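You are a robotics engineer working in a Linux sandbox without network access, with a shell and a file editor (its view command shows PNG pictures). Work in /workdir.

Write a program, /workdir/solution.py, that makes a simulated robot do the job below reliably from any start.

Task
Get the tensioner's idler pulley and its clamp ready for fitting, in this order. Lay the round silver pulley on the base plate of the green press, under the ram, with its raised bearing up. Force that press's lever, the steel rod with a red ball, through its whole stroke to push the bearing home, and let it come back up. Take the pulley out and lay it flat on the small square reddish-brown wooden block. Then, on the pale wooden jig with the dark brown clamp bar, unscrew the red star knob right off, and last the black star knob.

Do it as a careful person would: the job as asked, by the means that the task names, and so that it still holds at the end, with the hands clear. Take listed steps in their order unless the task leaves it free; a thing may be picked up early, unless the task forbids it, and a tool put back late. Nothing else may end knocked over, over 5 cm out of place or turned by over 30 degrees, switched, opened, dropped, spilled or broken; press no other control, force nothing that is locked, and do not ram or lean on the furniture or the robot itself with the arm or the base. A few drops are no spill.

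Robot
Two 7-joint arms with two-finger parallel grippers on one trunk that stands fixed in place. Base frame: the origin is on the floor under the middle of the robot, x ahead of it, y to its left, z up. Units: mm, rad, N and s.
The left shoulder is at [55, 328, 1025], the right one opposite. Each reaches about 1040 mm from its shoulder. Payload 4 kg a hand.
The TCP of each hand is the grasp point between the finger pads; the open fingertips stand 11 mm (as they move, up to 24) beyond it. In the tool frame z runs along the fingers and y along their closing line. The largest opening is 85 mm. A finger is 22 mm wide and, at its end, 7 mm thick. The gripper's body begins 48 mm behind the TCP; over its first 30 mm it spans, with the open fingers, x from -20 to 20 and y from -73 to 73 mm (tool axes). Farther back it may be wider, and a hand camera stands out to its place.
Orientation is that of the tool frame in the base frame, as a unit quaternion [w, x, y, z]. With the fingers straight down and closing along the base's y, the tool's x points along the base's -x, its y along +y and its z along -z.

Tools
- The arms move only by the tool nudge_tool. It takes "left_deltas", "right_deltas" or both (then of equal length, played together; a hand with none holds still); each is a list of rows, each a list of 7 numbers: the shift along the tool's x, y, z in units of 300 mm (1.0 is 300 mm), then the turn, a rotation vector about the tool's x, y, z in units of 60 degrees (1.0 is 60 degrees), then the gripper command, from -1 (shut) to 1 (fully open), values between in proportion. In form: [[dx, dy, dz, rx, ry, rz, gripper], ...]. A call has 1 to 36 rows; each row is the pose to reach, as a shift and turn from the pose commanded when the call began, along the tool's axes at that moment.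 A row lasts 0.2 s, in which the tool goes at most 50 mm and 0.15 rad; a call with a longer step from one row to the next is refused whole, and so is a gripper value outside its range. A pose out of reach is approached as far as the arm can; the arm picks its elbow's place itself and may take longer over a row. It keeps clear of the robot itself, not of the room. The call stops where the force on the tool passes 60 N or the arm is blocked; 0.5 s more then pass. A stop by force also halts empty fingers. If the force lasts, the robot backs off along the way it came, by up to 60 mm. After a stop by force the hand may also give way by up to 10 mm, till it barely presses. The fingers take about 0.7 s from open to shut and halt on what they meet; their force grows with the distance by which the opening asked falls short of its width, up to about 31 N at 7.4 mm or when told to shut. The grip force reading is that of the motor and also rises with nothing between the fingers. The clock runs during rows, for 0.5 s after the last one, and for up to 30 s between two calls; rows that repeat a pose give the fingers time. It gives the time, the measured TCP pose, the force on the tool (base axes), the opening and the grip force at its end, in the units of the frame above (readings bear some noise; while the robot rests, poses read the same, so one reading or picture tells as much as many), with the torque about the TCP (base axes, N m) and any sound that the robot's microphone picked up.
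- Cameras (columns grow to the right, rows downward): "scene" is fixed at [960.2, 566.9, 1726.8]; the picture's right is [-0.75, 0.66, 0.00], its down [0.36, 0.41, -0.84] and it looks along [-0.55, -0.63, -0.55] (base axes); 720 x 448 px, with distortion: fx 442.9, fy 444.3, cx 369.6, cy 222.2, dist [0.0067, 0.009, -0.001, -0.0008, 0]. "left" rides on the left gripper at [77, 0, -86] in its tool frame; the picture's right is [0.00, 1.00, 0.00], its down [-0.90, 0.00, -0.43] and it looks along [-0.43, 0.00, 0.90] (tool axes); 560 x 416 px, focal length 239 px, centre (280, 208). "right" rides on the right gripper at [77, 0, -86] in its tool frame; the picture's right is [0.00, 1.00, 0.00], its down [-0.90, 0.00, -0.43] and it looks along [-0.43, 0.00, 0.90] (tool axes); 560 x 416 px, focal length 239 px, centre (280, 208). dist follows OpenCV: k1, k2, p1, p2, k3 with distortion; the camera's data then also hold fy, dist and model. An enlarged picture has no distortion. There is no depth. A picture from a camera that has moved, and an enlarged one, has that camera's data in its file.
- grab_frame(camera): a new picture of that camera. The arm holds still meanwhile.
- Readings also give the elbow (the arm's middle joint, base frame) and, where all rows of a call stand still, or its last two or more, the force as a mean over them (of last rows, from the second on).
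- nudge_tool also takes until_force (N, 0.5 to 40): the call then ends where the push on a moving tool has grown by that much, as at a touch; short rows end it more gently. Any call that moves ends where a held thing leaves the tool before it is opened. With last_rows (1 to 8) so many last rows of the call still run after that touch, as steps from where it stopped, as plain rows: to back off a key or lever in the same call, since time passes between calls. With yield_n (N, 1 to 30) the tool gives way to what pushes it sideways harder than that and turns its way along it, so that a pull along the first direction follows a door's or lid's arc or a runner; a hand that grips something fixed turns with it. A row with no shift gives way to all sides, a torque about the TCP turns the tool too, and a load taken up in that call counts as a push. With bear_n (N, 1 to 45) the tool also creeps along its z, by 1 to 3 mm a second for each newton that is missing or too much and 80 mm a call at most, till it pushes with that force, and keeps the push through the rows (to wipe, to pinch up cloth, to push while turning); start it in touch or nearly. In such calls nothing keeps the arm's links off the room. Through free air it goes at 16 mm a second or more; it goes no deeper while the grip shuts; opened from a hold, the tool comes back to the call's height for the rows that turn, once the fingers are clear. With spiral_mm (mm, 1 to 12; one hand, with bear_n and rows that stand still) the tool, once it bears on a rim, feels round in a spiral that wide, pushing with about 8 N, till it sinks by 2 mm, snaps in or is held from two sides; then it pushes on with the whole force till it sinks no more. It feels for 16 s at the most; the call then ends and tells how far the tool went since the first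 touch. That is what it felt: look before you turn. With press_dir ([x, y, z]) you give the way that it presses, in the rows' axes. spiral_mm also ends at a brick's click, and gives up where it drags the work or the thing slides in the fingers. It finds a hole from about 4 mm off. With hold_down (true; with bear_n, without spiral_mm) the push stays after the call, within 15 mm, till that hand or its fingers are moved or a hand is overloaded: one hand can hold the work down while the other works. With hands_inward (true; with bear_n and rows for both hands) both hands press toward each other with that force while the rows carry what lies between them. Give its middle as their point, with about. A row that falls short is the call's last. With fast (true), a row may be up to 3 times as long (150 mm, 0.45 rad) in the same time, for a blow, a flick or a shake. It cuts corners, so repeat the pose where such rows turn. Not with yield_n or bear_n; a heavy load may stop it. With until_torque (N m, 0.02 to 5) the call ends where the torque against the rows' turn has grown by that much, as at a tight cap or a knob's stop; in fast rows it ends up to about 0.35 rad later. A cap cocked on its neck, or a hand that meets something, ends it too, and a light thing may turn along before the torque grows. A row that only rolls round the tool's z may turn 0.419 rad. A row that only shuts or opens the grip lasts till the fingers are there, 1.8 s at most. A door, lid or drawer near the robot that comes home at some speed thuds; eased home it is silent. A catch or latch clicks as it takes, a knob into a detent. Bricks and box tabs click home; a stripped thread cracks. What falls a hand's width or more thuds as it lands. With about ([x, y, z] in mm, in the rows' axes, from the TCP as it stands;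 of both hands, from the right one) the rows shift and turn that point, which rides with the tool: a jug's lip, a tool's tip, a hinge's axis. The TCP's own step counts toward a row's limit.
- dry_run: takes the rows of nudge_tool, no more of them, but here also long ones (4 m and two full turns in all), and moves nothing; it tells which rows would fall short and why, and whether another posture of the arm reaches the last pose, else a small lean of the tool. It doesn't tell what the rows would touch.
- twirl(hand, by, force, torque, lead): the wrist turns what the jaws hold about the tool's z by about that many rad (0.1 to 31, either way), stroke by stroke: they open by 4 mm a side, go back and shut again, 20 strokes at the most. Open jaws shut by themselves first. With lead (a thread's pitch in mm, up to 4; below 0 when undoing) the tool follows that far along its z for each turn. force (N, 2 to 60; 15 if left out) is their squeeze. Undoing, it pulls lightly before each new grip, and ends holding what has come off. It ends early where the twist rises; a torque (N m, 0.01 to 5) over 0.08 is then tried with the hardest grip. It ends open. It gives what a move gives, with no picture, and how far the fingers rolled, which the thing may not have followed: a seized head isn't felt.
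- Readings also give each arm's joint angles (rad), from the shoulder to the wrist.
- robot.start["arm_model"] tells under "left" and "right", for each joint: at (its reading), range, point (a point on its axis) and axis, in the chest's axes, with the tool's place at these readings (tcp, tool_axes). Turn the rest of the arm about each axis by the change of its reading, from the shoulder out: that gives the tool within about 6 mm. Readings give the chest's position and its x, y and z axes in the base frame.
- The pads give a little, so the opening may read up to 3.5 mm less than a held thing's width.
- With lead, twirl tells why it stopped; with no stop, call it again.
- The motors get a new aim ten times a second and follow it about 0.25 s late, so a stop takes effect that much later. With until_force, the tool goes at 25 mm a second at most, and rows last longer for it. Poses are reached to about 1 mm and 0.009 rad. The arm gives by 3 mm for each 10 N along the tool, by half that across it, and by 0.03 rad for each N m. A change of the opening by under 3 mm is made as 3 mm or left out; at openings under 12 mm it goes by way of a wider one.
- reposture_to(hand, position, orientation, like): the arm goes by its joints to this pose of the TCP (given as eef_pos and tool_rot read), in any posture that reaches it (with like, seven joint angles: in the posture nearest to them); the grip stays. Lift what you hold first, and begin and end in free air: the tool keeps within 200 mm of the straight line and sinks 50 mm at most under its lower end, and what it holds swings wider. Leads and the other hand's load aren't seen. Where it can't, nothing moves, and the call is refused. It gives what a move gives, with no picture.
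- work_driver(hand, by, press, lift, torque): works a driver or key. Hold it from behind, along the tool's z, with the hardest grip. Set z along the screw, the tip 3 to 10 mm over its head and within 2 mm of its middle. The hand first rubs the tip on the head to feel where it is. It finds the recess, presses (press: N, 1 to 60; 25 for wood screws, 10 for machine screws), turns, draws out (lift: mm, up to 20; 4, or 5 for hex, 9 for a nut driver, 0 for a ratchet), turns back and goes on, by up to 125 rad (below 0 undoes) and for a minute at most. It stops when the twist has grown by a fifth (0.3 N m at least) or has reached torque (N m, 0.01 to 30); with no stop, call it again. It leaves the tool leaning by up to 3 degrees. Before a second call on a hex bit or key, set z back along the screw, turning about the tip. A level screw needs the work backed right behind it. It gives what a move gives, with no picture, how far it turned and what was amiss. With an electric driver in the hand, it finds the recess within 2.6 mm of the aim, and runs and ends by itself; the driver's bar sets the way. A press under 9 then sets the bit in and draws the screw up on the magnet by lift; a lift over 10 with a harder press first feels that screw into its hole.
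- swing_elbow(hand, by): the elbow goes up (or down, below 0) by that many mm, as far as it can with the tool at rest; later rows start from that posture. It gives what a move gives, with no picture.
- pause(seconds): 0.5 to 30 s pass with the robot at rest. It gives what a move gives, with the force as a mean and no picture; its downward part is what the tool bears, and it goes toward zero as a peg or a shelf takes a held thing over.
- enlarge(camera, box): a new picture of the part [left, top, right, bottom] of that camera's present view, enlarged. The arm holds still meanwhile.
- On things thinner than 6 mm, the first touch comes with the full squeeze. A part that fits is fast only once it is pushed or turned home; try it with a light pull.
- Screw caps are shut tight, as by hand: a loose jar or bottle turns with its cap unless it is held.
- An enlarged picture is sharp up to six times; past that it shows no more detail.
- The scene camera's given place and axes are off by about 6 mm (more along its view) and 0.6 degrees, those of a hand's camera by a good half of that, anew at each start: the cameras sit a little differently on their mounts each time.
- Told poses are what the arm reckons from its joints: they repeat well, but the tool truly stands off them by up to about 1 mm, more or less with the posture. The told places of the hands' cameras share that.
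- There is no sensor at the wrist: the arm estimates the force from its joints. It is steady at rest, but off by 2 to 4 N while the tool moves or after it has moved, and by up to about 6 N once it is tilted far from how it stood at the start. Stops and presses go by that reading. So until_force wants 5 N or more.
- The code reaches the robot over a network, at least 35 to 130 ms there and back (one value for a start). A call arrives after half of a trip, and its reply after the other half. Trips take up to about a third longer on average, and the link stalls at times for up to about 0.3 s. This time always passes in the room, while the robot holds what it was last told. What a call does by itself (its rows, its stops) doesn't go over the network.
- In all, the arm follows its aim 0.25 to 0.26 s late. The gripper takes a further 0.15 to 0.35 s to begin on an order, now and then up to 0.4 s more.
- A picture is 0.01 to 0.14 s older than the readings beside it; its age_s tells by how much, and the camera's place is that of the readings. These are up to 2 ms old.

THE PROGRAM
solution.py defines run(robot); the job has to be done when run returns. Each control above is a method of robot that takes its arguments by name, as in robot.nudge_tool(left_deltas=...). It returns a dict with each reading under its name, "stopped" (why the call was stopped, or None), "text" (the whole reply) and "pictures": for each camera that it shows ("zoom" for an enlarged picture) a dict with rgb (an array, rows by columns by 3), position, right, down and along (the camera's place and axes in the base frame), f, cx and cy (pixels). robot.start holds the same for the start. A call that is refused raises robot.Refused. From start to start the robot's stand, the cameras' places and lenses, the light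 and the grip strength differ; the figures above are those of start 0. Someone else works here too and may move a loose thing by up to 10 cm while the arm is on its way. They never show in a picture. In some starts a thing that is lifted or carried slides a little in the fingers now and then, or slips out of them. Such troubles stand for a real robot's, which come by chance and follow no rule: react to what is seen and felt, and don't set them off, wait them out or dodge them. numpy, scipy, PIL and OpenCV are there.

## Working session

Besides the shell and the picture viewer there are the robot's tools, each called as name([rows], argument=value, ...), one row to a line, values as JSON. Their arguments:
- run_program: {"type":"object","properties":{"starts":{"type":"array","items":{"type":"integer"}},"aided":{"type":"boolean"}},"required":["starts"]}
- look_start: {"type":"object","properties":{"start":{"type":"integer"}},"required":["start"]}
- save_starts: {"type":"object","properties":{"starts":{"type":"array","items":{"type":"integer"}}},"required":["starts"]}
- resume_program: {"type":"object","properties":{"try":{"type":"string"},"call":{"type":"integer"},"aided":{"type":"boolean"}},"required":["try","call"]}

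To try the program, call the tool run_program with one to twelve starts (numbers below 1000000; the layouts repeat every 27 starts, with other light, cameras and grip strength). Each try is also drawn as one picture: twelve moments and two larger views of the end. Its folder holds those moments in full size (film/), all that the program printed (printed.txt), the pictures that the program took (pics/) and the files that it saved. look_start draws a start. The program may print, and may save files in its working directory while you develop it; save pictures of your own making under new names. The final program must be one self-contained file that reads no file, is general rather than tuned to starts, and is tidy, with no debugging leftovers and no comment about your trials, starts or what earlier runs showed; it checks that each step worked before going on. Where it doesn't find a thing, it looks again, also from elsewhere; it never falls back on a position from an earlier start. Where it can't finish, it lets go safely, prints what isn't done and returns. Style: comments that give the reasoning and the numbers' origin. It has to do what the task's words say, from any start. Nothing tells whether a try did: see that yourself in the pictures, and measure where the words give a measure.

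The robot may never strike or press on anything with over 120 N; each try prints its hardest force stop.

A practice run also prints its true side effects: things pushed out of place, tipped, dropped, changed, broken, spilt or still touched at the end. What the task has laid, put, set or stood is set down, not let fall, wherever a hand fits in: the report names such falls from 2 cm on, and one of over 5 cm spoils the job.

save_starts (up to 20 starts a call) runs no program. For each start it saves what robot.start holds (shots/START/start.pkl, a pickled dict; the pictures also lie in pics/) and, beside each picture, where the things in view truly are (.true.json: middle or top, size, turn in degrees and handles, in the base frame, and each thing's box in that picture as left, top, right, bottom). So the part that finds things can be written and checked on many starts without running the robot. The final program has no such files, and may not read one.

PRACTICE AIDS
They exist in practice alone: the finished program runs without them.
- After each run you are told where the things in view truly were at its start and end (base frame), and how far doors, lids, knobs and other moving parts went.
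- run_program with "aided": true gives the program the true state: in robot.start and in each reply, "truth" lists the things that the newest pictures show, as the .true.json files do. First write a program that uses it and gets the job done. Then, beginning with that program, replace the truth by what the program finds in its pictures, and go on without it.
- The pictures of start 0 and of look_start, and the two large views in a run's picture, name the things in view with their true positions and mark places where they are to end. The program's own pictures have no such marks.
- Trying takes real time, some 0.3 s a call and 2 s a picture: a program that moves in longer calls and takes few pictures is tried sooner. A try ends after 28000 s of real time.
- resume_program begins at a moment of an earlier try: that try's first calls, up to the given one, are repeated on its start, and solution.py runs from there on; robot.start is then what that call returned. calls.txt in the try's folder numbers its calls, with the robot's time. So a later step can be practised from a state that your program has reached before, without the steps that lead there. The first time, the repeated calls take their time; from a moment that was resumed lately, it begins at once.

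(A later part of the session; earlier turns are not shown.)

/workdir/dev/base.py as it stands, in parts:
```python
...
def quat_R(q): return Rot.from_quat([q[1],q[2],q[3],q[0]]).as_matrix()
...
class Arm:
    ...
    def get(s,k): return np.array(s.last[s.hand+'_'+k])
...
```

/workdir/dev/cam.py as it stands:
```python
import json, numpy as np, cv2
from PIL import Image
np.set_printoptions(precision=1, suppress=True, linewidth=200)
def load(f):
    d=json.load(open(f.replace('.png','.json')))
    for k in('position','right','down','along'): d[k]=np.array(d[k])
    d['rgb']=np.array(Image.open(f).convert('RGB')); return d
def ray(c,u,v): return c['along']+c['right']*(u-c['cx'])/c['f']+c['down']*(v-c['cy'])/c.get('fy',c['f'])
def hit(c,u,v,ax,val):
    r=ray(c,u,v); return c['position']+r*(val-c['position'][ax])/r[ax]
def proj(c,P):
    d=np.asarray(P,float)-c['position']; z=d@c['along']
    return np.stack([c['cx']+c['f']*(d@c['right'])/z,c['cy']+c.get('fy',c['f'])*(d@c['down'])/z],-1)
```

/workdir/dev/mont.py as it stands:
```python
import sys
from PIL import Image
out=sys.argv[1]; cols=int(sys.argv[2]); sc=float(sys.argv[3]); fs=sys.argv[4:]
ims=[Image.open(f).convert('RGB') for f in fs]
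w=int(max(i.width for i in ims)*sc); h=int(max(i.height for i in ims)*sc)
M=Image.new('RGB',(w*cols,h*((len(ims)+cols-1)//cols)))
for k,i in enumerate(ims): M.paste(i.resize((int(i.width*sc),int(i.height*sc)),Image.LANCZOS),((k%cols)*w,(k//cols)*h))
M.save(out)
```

```bash
cd /workdir; grep -v "grip t" runs/010_start0/printed.txt | head -42 | sed 's/right //; s/  */ /g' | cut -c1-150
```

```text
roll -2.3 t=142.1 p [419.6 115.9 953.1] F [-0.3 0.1 1.4] gap 55.2 q [ 1.42 0.96 1.3 -2.25] 
go t=142.9 p [419.7 115.9 953.4] F [-1.4 -0.8 0.5] gap 55.2 q [ 1.42 0.95 1.29 -2.25] 
roll 5.2 t=149.3 p [420.9 114.7 955.3] F [-2.8 -3.2 2.9] gap 35.9 q [ 0.43 0.96 -1.17 1.87] 
go t=150.8 p [420.4 114.2 957.7] F [-2.5 -3.1 -1.8] gap 35.9 q [ 0.44 0.96 -1.16 1.87] stopped in row 3 (right hand): the force on the to
 TRUE [([421.0, 115.0, 944.0], 20.0, 1), ([420.0, 206.0, 943.0], 90.0, 1), ([420.0, 160.0, 922.0], 90.0, 1)]
go t=151.7 p [421.6 115.7 956. ] F [-2.2 -3.8 1.1] gap 35.9 q [ 0.44 0.96 -1.16 1.87] 
roll -5.2 t=158.2 p [420.6 116.8 955.2] F [ 0.1 -0.6 0. ] gap 55.2 q [ 1.41 0.96 1.3 -2.26] 
go t=159.0 p [420.2 115.5 954.2] F [-0.7 -0.8 0. ] gap 55.2 q [ 1.42 0.96 1.3 -2.25] 
roll 5.2 t=166.1 p [421.4 114.8 954.6] F [-1. -4. 0.3] gap 36.8 q [ 0.42 0.96 -1.17 1.86] 
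go t=167.5 p [420.3 115. 957.8] F [-0.4 -2.9 -2.2] gap 36.8 q [ 0.43 0.95 -1.16 1.87] stopped in row 3 (right hand): the force on the to
 TRUE [([420.0, 114.0, 947.0], -43.0, 1), ([420.0, 206.0, 944.0], 90.0, 1), ([419.0, 160.0, 923.0], 90.0, 1)]
go t=168.4 p [421.2 115.5 955.7] F [-2.6 -2.9 2.6] gap 36.8 q [ 0.43 0.96 -1.17 1.87] 
roll -5.2 t=174.7 p [421. 116. 954.7] F [-1.5 -3.7 2.6] gap 55.2 q [ 1.42 0.96 1.3 -2.25] 
go t=175.5 p [420.2 116.1 954.2] F [-0.5 -0.6 1.1] gap 55.2 q [ 1.41 0.95 1.3 -2.25] 
roll 5.2 t=181.9 p [422. 115. 956.4] F [-2.2 -3.5 0.3] gap 36.3 q [ 0.42 0.95 -1.17 1.86] 
go t=183.3 p [420.8 115.2 958.8] F [-0.2 -2.5 -1.3] gap 36.3 q [ 0.44 0.95 -1.16 1.86] stopped in row 3 (right hand): the force on the to
 TRUE [([418.0, 113.0, 949.0], -105.0, 1), ([419.0, 205.0, 945.0], 90.0, 1), ([419.0, 159.0, 924.0], 90.0, 1)]
go t=184.2 p [422.1 115.7 957.5] F [-1.6 -4.1 1.8] gap 36.3 q [ 0.43 0.96 -1.17 1.87] 
roll -5.2 t=191.0 p [421.6 114.6 955.6] F [-1.8 -0.9 -0.7] gap 55.6 q [ 1.41 0.95 1.3 -2.25] 
go t=191.8 p [420. 116.4 955.9] F [ 0.3 -1.5 -0.6] gap 55.6 q [ 1.42 0.95 1.3 -2.25] 
roll 5.2 t=198.4 p [422.4 115.6 957.1] F [-0.5 -2.2 -1. ] gap 36.3 q [ 0.44 0.94 -1.14 1.89] 
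go t=199.9 p [421. 115.7 960.5] F [-1.2 -6.2 -1.5] gap 36.3 q [ 0.45 0.94 -1.13 1.89] stopped in row 3 (right hand): the force on the to
 TRUE [([417.0, 114.0, 952.0], -167.0, 1), ([418.0, 205.0, 947.0], 89.0, 1), ([418.0, 159.0, 926.0], 89.0, 1)]
go t=200.8 p [421.6 116.1 958.9] F [-0.2 -3.9 2.9] gap 36.3 q [ 0.44 0.94 -1.13 1.89] 
roll -5.2 t=207.1 p [421.4 116.7 957.1] F [-0.7 -0.2 -0.2] gap 56.1 q [ 1.39 0.92 1.21 -2.3 ] 
go t=207.9 p [420.3 115.7 957.9] F [ 0.6 -0.4 0.8] gap 56.1 q [ 1.39 0.91 1.2 -2.29] 
roll 5.2 t=214.7 p [421.5 114.6 958.5] F [-3.1 -4.5 -0.2] gap 36.3 q [ 0.41 1. -1.27 1.83] 
go t=216.1 p [421.5 114.5 961.3] F [-0.2 -3. -1.7] gap 36.3 q [ 0.42 0.99 -1.26 1.84] stopped in row 3 (right hand): the force on the to
 TRUE [([418.0, 115.0, 954.0], 131.0, 0), ([419.0, 206.0, 949.0], 90.0, 0), ([419.0, 159.0, 927.0], 90.0, 0)]
go t=217.0 p [420.7 114.9 959.7] F [-0.3 -3.8 0.9] gap 36.3 q [ 0.41 0.99 -1.26 1.83] 
roll -5.2 t=223.3 p [419.6 115.7 958.5] F [-0.5 -1.6 0.2] gap 56.1 q [ 1.38 0.9 1.17 -2.31] 
go t=224.1 p [420.9 115.2 958.6] F [-0.1 -1.6 0.2] gap 56.1 q [ 1.38 0.9 1.17 -2.31] 
roll 5.2 t=231.1 p [422.1 114.6 958.7] F [-0.7 -4.6 0.6] gap 35.9 q [ 0.43 0.96 -1.18 1.87] 
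go t=232.4 p [421.3 114.6 961.7] F [ 0.1 -2.4 -0.9] gap 35.9 q [ 0.43 0.95 -1.17 1.87] stopped in row 3 (right hand): the force on the to
 TRUE [([420.0, 116.0, 956.0], 69.0, 0), ([419.0, 206.0, 950.0], 90.0, 0), ([419.0, 160.0, 928.0], 90.0, 0)]
go t=233.3 p [421.7 115.4 959.4] F [-1.9 -5.7 3.1] gap 35.9 q [ 0.43 0.95 -1.17 1.87] 
roll -5.2 t=239.5 p [420.2 117. 958.7] F [ 1.9 0.5 -0.2] gap 55.6 q [ 1.41 0.93 1.26 -2.27] 
go t=240.3 p [421.3 114.8 958.6] F [-1.2 0.5 1.6] gap 55.6 q [ 1.4 0.94 1.26 -2.27] 
roll 5.2 t=246.9 p [421.8 114.1 960.2] F [-0.7 -2.9 0.6] gap 36.3 q [ 0.41 0.99 -1.27 1.83] 
go t=248.4 p [420.9 114.4 963.8] F [-0.7 -1.4 -1. ] gap 36.3 q [ 0.42 0.99 -1.26 1.83] stopped in row 3 (right hand): the force on the to
 TRUE [([420.0, 114.0, 959.0], 7.0, 1), ([419.0, 205.0, 951.0], 90.0, 1), ([419.0, 159.0, 930.0], 90.0, 1)]
go t=249.3 p [421.5 114.2 961.5] F [-0.1 -0.8 1.9] gap 36.3 q [ 0.41 0.99 -1.26 1.83] 
```

```bash
cd /workdir; P=runs/010_start0/pics; python3 dev/mont.py pics/z.png 3 0.9 $(ls $P/*zoom.png | tail -n 1) $(ls $P/*right.png | tail -n 2); cd dev; python3 -c "
from cam import *
import glob
# vise points in two views of try 004 / 006
a=load('../runs/004_start0/pics/006_left.png'); b=load('../runs/006_start0/pics/'+sorted(f.split('/')[-1] for f in glob.glob('../runs/006_start0/pics/*left.png'))[-7])
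print(a['position'],b['position'])
Image.fromarray(np.hstack([a['rgb'][0:230,330:560],b['rgb'][0:230,330:560]])).resize((1380,690),Image.LANCZOS).save('../pics/z2.png')
"
```

```text
[ 569.8   90.7 1179.9] [ 589.6  195.  1123.1]
```

View /workdir/pics/z.png

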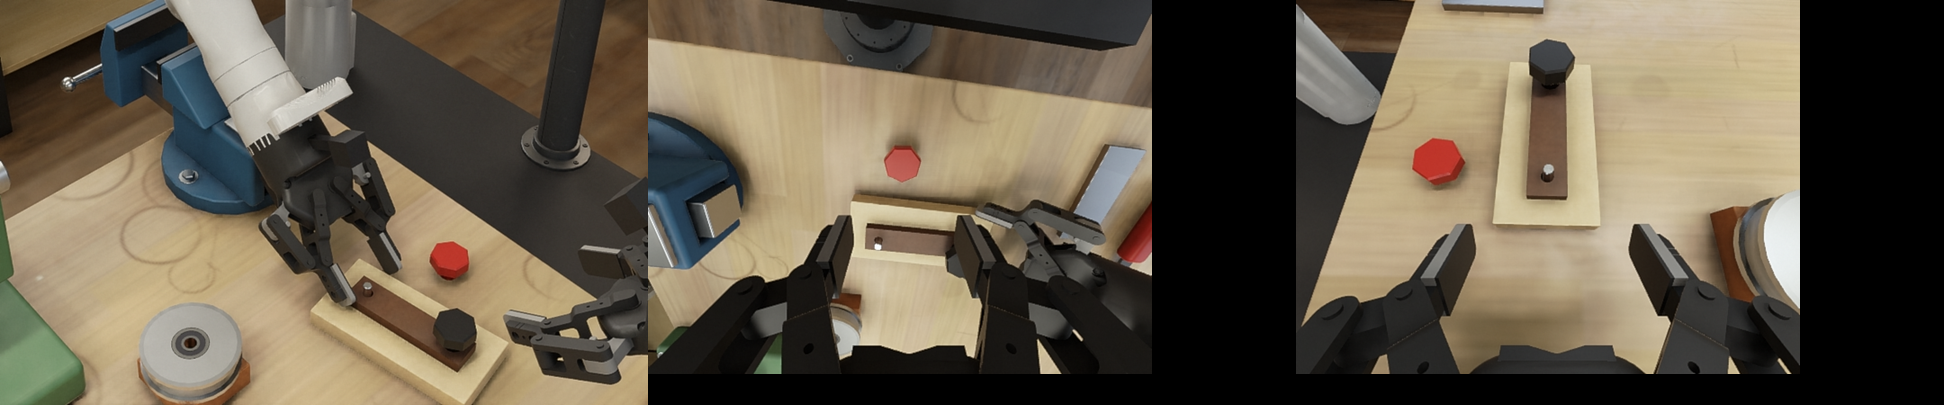

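View /workdir/pics/z2.png

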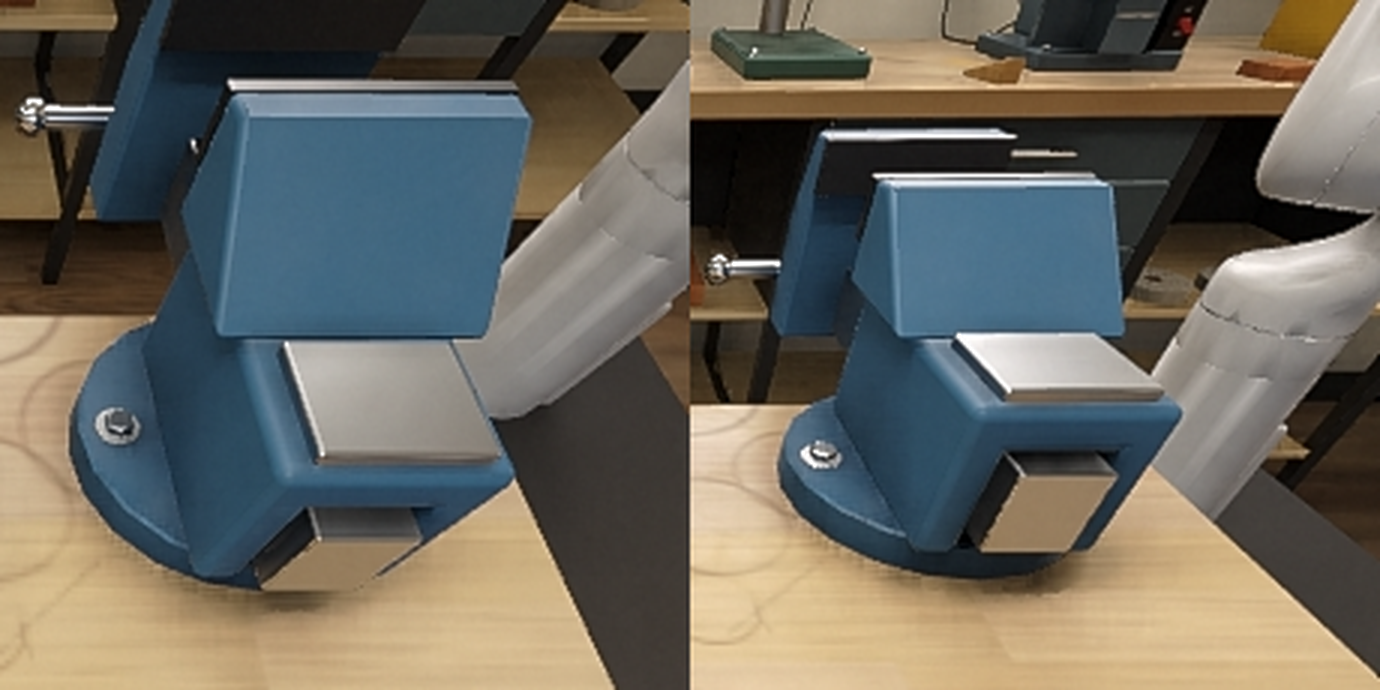

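```bash
cd /workdir/dev; python3 -c "
from cam import *
import glob
a=load('../runs/004_start0/pics/006_left.png'); b=load('../runs/006_start0/pics/'+sorted(f.split('/')[-1] for f in glob.glob('../runs/006_start0/pics/*left.png'))[-7])
def tri(obs):
    A=np.zeros((3,3));B=np.zeros(3)
    for c,u,v in obs:
        r=ray(c,u,v); r/=np.linalg.norm(r); M=np.eye(3)-np.outer(r,r); A+=M;B+=M@c['position']
    return np.linalg.solve(A,B)
for n,p,q in [('anvil front +x',(318,455),(1005,392)),('anvil front -x',(500,455),(1165,392)),('jaw top +x',(230,82),(875,175)),('jaw top -x',(515,82),(1092,175)),('jaw low',(220,333),(897,335)),('slide end top',(318,538),(1020,475)),('bolt',(118,420),(822,450)),('body front',(285,480),(980,410))]:
    print(n,tri([(a,330+p[0]/3,p[1]/3),(b,330+(q[0]-690)/3,q[1]/3)]))
print('base',hit(a,330+70/3,430/3,2,915),hit(a,330+230/3,590/3,2,900), 'bench back',hit(a,330,317/3,2,900),'near',hit(a,330+610/3,690/3,2,900))
c=load(sorted(glob.glob('../runs/010_start0/pics/*zoom.png'))[-1]); print(c['position'],c['f'])
"; tail -5 ../runs/010_start0/printed.txt; tail -12 ../runs/010_start0/calls.txt | paste -sd';'
```

```text
anvil front +x [417.9 -54.3 992.3]
anvil front -x [358.1 -54.7 991.6]
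jaw top +x [ 437.9 -181.  1032.8]
jaw top -x [ 337.2 -183.7 1031.4]
jaw low [ 437.1 -109.9  989.9]
slide end top [406.7 -39.2 966. ]
bolt [ 446.6 -128.3  922. ]
body front [428.9 -46.8 989.2]
base [ 466.8 -128.5  915. ] [402.2 -52.8 900. ] bench back [ 488.5 -216.4  900. ] near [255.6  -6.2 900. ]
[ 960.2  566.9 1726.8] 1226.8
right repost t=281.3 p [ 420.    29.7 1046.7] F [ 1.6 -1.4 -1.7] gap 59.2 q [-0.04  0.34 -0.61  1.4 ] 
right go t=283.0 p [420.   58.4 963.4] F [ 4.   9.3 25.5] gap 85.3 q [-0.05  0.54 -0.69  1.76] 
   TRUE [([418.0, 159.0, 920.0], 90.0, 0)]
right go t=285.3 p [413.6  89.7 930.5] F [-0.2 -1.9 -0.3] gap 85.3 q [-0.11  0.72 -0.9   1.98] stopped in row 8 (right hand): the force on the to
right grip t=287.3 p [413.9  90.6 937.6] F [-3.  -3.7 17.8] gap 54.8 q [-0.16  0.76 -0.96  2.02] 
173 270.4 s nudge_tool;174 272.2 s nudge_tool;175 272.3 s grab_frame;176 273.5 s nudge_tool;177 275.7 s nudge_tool;178 281.3 s reposture_to;179 283.0 s nudge_tool;180 283.1 s grab_frame;181 285.3 s nudge_tool;182 287.3 s nudge_tool;183 287.4 s grab_frame;184 287.5 s enlarge
```

```bash
cd /workdir/dev; python3 -c "
from cam import *
from PIL import ImageDraw
ims=[]
for s in (2,9):
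    c=load(f'../shots/{s}/pics/000_left.png')
    ims.append(np.array(Image.fromarray(c['rgb'][225:416,120:440]).resize((960,573),Image.LANCZOS)))
Image.fromarray(np.hstack(ims)).save('../pics/z.png')
c=dict(position=np.array([77,0,-86.]),right=np.array([0,1,0.]),down=np.array([-.902,0,-.4316]),along=np.array([-.4316,0,.902]),f=239,cx=280,cy=208)
for P in [(11,42.65,11),(-11,42.65,11),(11,49.65,11),(-11,42.65,-26.5),(11,42.65,-26.5),(20,0,-48),(20,25,-48)]: print(P,(proj(c,P)-[120,225])*3)
import pickle
from base import *
for s in range(3):
  st=pickle.load(open(f'../shots/{s}/start.pkl','rb'))
  for h in('left','right'):
    R=quat_R(st[h+'_tool_rot']); p=st['pictures'][h]
    print(R.T@(p['position']-st[h+'_eef_pos']),(R.T@p['along']*1000),st[h+'_finger_gap'])
"
```

```text
(11, 42.65, 11) [743.7  58.2]
(-11, 42.65, 11) [723.7 163.3]
(11, 49.65, 11) [786.9  58.2]
(-11, 42.65, -26.5) [813.7 369.1]
(11, 42.65, -26.5) [852.2 244.4]
(20, 0, -48) [480.  375.4]
(20, 25, -48) [784.4 375.4]
[ 76.4  -0.1 -85.2] [-431.6   -1.   902. ] 85.3
[ 76.5    0.63 -86.1 ] [-431.4    0.3  902.2] 85.3
[ 77.2   0.2 -84.9] [-431.5    1.   902.1] 85.1
[ 77.56  -0.29 -85.61] [-429.79    1.35  902.93] 85.1
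[ 76.9   -0.15 -85.5 ] [-429.9    -0.06  902.9 ] 85.1
[ 77.03  -0.3  -86.15] [-428.39   -0.6   903.66] 85.1
```

View /workdir/pics/z.png

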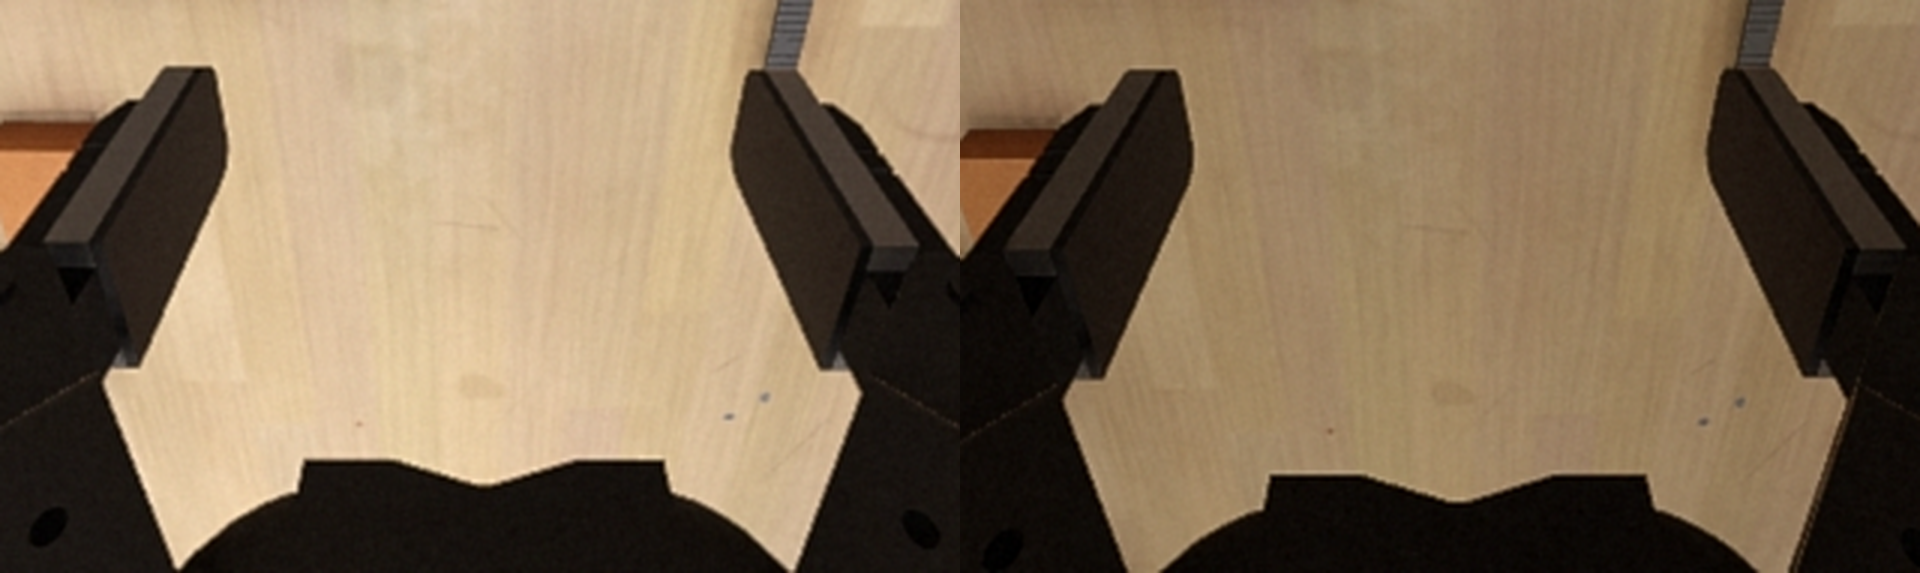

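```bash
cd /workdir/dev; cat > colstat.py <<'E'
from cam import *
import collections
S=collections.defaultdict(list)
dist=[]
for s in range(40):
    T={}
    for cam in('scene','left','right'):
        for t in json.load(open(f'../shots/{s}/pics/000_{cam}.true.json'))['things']: T[t['name']]=t
    J=np.array(T['clamping jig']['centre'])
    pts={'red':(0,-44,34),'black':(0,46,34),'bar':(0,0,8),'jig':(28,0,-2),'block':(170,-100,5),'pulley':(150,-235+26,2),'wood':(-20,-130,-20),'wood2':(120,60,-20),'plate':(310,-175,20),'ball':(260,-327,393),'vise':(-30,-305,91),'head':(310,-192,170)}
    for cam in('scene','left'):
        c=load(f'../shots/{s}/pics/000_{cam}.png')
        if cam=='scene': dist.append(c.get('dist',[0]*5))
        for n,p in pts.items():
            u,v=proj(c,J+p).round().astype(int)
            if cam=='left' and (v>290 or n in('ball','head','plate')): continue
            if 2<u<c['rgb'].shape[1]-2 and 2<v<c['rgb'].shape[0]-2:
                r,g,b=np.median(c['rgb'][v-1:v+2,u-1:u+2].reshape(-1,3),0); t=r+g+b+15
                S[n,cam].append(((r-g)/t*100,(r-b)/t*100,(g-b)/t*100,t/3-5))
for k in sorted(S):
    a=np.array(S[k]); print(k,len(a),*[f'{n} {np.percentile(a[:,i],[0,15,50,85,100]).round().astype(int)}' for i,n in enumerate(['r-g','r-b','g-b','lum'])])
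print((np.abs(dist).max(0)*1000))
import re
for l in open('../runs/004_start0/printed.txt'):
    pass
E
python3 colstat.py
```

```text
('ball', 'scene') 40 r-g [ 9 28 44 53 57] r-b [21 37 49 58 63] g-b [ 2  4  5 10 17] lum [ 15  58  91 119 151]
('bar', 'left') 40 r-g [ 7 10 12 14 17] r-b [11 17 19 22 26] g-b [ 4  6  8  8 10] lum [ 62  75  86 102 110]
('bar', 'scene') 40 r-g [ 4  9 13 16 21] r-b [ 5 16 22 25 30] g-b [ 1  7  9 10 13] lum [ 39  66  82 100 177]
('black', 'left') 40 r-g [1 2 3 4 6] r-b [ 2  4  6  8 10] g-b [1 2 3 4 4] lum [54 63 77 93 99]
('black', 'scene') 40 r-g [ 2  4  5  8 16] r-b [ 3  7  9 14 26] g-b [ 1  3  5  8 11] lum [ 31  40  54  87 199]
('block', 'left') 8 r-g [12 12 13 17 19] r-b [23 24 24 30 32] g-b [11 11 12 12 13] lum [128 132 147 169 171]
('block', 'scene') 40 r-g [ 5 11 13 16 18] r-b [14 21 24 28 31] g-b [ 8 10 11 12 13] lum [123 133 148 170 214]
('head', 'scene') 40 r-g [-10  -8  -7  -2   3] r-b [ 4  6  8  9 12] g-b [ 7  8 15 16 17] lum [ 26  57  78 102 170]
('jig', 'left') 40 r-g [3 3 4 5 7] r-b [ 9 10 12 14 16] g-b [ 5  6  8  9 10] lum [134 165 186 200 225]
('jig', 'scene') 40 r-g [ 1  3  5  8 18] r-b [ 5 10 13 18 33] g-b [ 5  6  8 10 15] lum [ 51 141 176 211 240]
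('plate', 'scene') 40 r-g [-8 -7 -6 -5 -3] r-b [ 1  3  5  6 11] g-b [ 7  9 11 12 13] lum [ 82 105 121 140 158]
('pulley', 'left') 31 r-g [0 1 2 2 4] r-b [0 2 4 6 8] g-b [-1  1  2  3  4] lum [ 70  99 124 142 152]
('pulley', 'scene') 40 r-g [-1  1  2  3  7] r-b [-1  1  3  6 14] g-b [-1  0  2  3  8] lum [ 65 122 180 208 228]
('red', 'left') 32 r-g [34 37 40 42 45] r-b [37 41 44 46 49] g-b [3 3 4 5 5] lum [ 79  96 113 122 124]
('red', 'scene') 40 r-g [ 4  8 40 45 53] r-b [ 9 17 44 50 58] g-b [2 4 5 7 9] lum [ 53  82 116 146 187]
('vise', 'scene') 40 r-g [-12 -11 -10  -9  -5] r-b [-21 -19 -17 -15  -9] g-b [-9 -8 -7 -6 -3] lum [ 70  84  97 116 131]
('wood', 'left') 32 r-g [5 6 7 8 9] r-b [12 14 16 17 19] g-b [ 7  8  9 10 10] lum [113 131 154 167 175]
('wood', 'scene') 40 r-g [ 4  5  7  9 26] r-b [12 13 16 18 31] g-b [ 5  7  9 10 11] lum [113 136 157 178 197]
('wood2', 'left') 40 r-g [3 4 5 6 9] r-b [ 8 10 12 15 19] g-b [ 4  6  7  9 10] lum [125 146 169 191 197]
('wood2', 'scene') 40 r-g [ 3  4  6  7 11] r-b [ 9 12 14 16 21] g-b [ 5  7  8  9 11] lum [135 147 163 191 228]
[6.7 9.  1.  0.8 0. ]
```

```bash
cd /workdir/dev; cat > fingers.py <<'E'
from cam import *
from scipy.spatial.transform import Rotation as Rot
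from scipy.optimize import least_squares
from scipy.ndimage import map_coordinates, gaussian_filter1d
np.set_printoptions(precision=2)
P0=np.array([77,0,-85.7]); a=np.array([-.4305,0,.9026]); A0=np.array([[0,1,0],[-a[2],0,a[0]],a])
def pr(P,d):
    A=A0@Rot.from_rotvec(d[3:]/100).as_matrix().T; q=(P-P0-d[:3])@A.T
    return q[...,:2]/q[...,2:]*239+[279.5,207.5]
def bp(u,v,ax,val):
    u=120+u/3-.5; v=225+v/3-.5
    r=A0.T@np.array([(u-279.5)/239,(v-207.5)/239,1]); return P0+r*(val-P0[ax])/r[ax]
# right-side segments, ordered so that the dark side is on the left hand of a->b in the picture
seg=np.array([[(11,48.6,10),(11,44.2,10)],[(9,42.65,10),(-6,42.65,10)],[(-11,42.65,6),(-11,42.65,-24)],
 [bp(852,410,0,19),bp(803,545,0,19)],[bp(650,466,2,-49),bp(585,466,2,-49)],[bp(765,545,2,-75),bp(700,503,2,-75)]],float)
seg=seg[:5]
def pts(seg):
    t=np.linspace(0,1,7)[None,:,None]; P=(seg[:,:1]*(1-t)+seg[:,1:]*t).reshape(-1,3); D=np.repeat(seg[:,1]-seg[:,0],7,0)
    M=np.array([1,-1,1]); return np.vstack([P,P*M]),np.vstack([D,-D*M])
def meas(g,d,w,seg):
    P,D=pts(seg); uv=pr(P,d); t=pr(P+D*.01,d)-uv; t/=np.linalg.norm(t,axis=1)[:,None]; n=np.c_[-t[:,1],t[:,0]]
    s=np.arange(-w,w+.01,.25); xy=uv[:,None]+n[:,None]*s[None,:,None]
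    pro=map_coordinates(g,[xy[...,1],xy[...,0]],order=1,mode='nearest'); gr=gaussian_filter1d(pro,3,axis=1,order=1)
    k=gr[:,1:-1].argmax(1)+1; i=np.arange(len(k)); y0,y1,y2=gr[i,k-1],gr[i,k],gr[i,k+1]
    o=s[k]+.25*np.clip(.5*(y0-y2)/(y0-2*y1+y2-1e-9),-1,1)
    return uv+n*o[:,None],n,y1
obs=[];ds=[]
for s in range(40):
    g=load(f'../shots/{s}/pics/000_left.png')['rgb'].mean(2); d=np.zeros(6)
    for w in(14,7,4):
        xy,n,st=meas(g,d,w,seg)
        d=least_squares(lambda d:np.r_[((pr(pts(seg)[0],d)-xy)*n).sum(1),d/[2,2,2,.4,.4,.4]*.5],d,loss='cauchy',f_scale=1).x
    obs.append((xy,n,st)); ds.append(d)
def res(x):
    sg=x[:seg.size].reshape(seg.shape); D=x[seg.size:].reshape(-1,6); P=pts(sg)[0]
    r=[((pr(P,d)-xy)*n).sum(1)/.15 for d,(xy,n,st) in zip(D,obs)]
    sig=np.array([1,1,1,8,8])[:,None,None]*np.ones(seg.shape)
    return np.r_[np.concatenate(r),(D/[1.5,1.5,1.5,.4,.4,.4]).ravel(),((sg-seg)/sig).ravel()]
for it in range(2):
    x=least_squares(res,np.r_[seg.ravel(),np.ravel(ds)],loss='soft_l1',max_nfev=25).x
    sg=x[:seg.size].reshape(seg.shape); ds=x[seg.size:].reshape(-1,6)
    obs=[meas(load(f'../shots/{s}/pics/000_left.png')['rgb'].mean(2),ds[s],3,sg) for s in range(40)]
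print(sg.reshape(-1,6)); print('mean',ds.mean(0),'std',ds.std(0),'max',np.abs(ds).max(0))
r=res(x)[:40*70].reshape(40,2,5,7)*.15; print('med abs res per seg',np.median(np.abs(r),axis=(0,1,3)))
np.savez('fing.npz',sg=sg,ds=ds)
E
time python3 fingers.py
```

```text
[[  8.61  49.19   9.93   7.58  45.98  11.31]
 [  8.42  42.6    9.56  -6.19  41.74   7.11]
 [ -7.86  41.46   4.88 -10.63  42.55 -24.75]
 [ 16.68  29.84 -50.01  16.44  23.45 -57.42]
 [ 10.31  14.68 -50.1   10.52   8.67 -50.22]]
mean [ 0.15 -0.   -0.9  -0.04 -0.58  0.21] std [3.04 2.13 2.88 1.4  3.23 1.45] max [ 5.59  6.23  7.34  4.54 12.64  6.15]
med abs res per seg [0.09 0.26 0.2  0.47 0.09]
real	0m20.696s
user	0m28.358s
sys	0m0.359s
```

```bash
cd /workdir; ls; ls dev runs; cat dev/base.py
```

```text
dev
pics
runs
shots
solution.py
start0
tab.py
tab.txt
tab2.py
dev:
base.py
cam.py
colstat.py
e1.py
e2.py
e3.py
e4.py
e5.py
e6.py
e7.py
fing.npz
fingers.py
kin0.py
kin1.py
kin2.py
mont.py

runs:
003_start0
004_start0
005_start0
006_start0
007_start0
008_start0
009_start0
010_start0
import numpy as np, cv2
from scipy.spatial.transform import Rotation as Rot
np.set_printoptions(precision=2, suppress=True, linewidth=200)
UP=np.array([0,0,1.0])
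def unit(v):
    v=np.asarray(v,float); return v/np.linalg.norm(v)
def quat_R(q): return Rot.from_quat([q[1],q[2],q[3],q[0]]).as_matrix()
def R_quat(R):
    x,y,z,w=Rot.from_matrix(R).as_quat(); return [float(w),float(x),float(y),float(z)]
def rotv(v): return Rot.from_rotvec(v).as_matrix()
def logR(R): return Rot.from_matrix(R).as_rotvec()
def frame(z,x):
    z=unit(z); x=np.asarray(x,float); x=unit(x-z*(x@z)); return np.column_stack([x,np.cross(z,x),z])
def slant(az,dip):
    """tool pointing along azimuth az (deg), dip deg below level, camera on top"""
    a,d=np.radians(az),np.radians(dip)
    h=np.array([np.cos(a),np.sin(a),0])
    return frame(h*np.cos(d)-UP*np.sin(d),h*np.sin(d)+UP*np.cos(d))
class Kin:
    def __init__(s,m,chest):
        s.q0=np.array(m['at']); s.rng=np.array(m['range']); s.pt=np.array(m['point'])+chest
        s.ax=np.array([unit(a) for a in m['axis']]); s.p0=np.array(m['tcp'])+chest
        u,_,v=np.linalg.svd(np.array(m['tool_axes']).T); s.R0=u@v
    def fk(s,q):
        R=np.eye(3); t=np.zeros(3); P=[];A=[]
        for i in range(7):
            P.append(R@s.pt[i]+t); A.append(R@s.ax[i])
            Ri=cv2.Rodrigues(s.ax[i]*(q[i]-s.q0[i]))[0]
            t=t+R@(s.pt[i]-Ri@s.pt[i]); R=R@Ri
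        return R@s.p0+t,R@s.R0,np.array(P),np.array(A)
    def ik(s,p,R,q,n=60):
        q=np.array(q,float)
        for _ in range(n):
            pp,RR,P,A=s.fk(q)
            e=np.r_[(p-pp)/300,logR(R@RR.T)]
            if np.linalg.norm(e)<1e-4: return q
            J=np.vstack([np.cross(A,pp-P).T/300,A.T])
            d=J.T@np.linalg.solve(J@J.T+1e-3*np.eye(6),e)
            q=np.clip(q+d*min(1,0.4/np.abs(d).max()),s.rng[:,0],s.rng[:,1])
        return None
class Arm:
    def __init__(s,robot,hand):
        s.robot=robot; s.hand=hand; s.last=robot.start; s.g=float(np.clip(robot.start[hand+'_finger_gap']/42.5-1,-1,1))
    def get(s,k): return np.array(s.last[s.hand+'_'+k])
    @property
    def p(s): return s.get('eef_pos')
    @property
    def R(s): return quat_R(s.get('tool_rot'))
    def rows(s,way,step=45,turn=0.14,g=None):
        p0,R0=s.p,s.R; pa,Ra=p0,R0; rows=[]
        if g is not None: s.g=g
        for p,R in way:
            p=np.asarray(p,float); w=logR(Ra.T@R)
            n=max(1,int(np.ceil(max(np.linalg.norm(p-pa)/step,np.linalg.norm(w)/turn))))
            for i in range(1,n+1):
                pi=pa+(p-pa)*i/n; Ri=Ra@rotv(w*i/n)
                rows.append([*map(float,R0.T@(pi-p0)/300),*map(float,logR(R0.T@Ri)/(np.pi/3)),s.g])
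            pa,Ra=p,R
        return rows
    def go(s,way,step=45,turn=0.14,g=None,**kw):
        r=s.robot.nudge_tool(**{s.hand+'_deltas':s.rows(way,step,turn,g)},**kw); s.last=r
        s.say('go',way[-1][0]); return r
    def say(s,what,p=None):
        r=s.last
        print(s.hand,what,'t=%.1f'%r['time_s'],'p',s.p,'err',None if p is None else s.p-p,'F',s.get('wrist_force'),'T',s.get('ft_torque'),'gap',s.get('finger_gap'),s.get('grip_force'),'q',s.get('joint angles'),'el',s.get('elbow'),r['stopped'])
    def grip(s,g):
        s.g=g; s.last=s.robot.nudge_tool(**{s.hand+'_deltas':[[0,0,0,0,0,0,g]]}); s.say('grip'); return s.last
    def repost(s,p,R,like=None):
        kw={} if like is None else {'like':[float(v) for v in like]}
        s.last=s.robot.reposture_to(hand=s.hand,position=[float(v) for v in p],orientation=R_quat(R),**kw); s.say('repost',p); return s.last
def truth(r,name):
    return [t for t in r['truth'] if t['name']==name]
```

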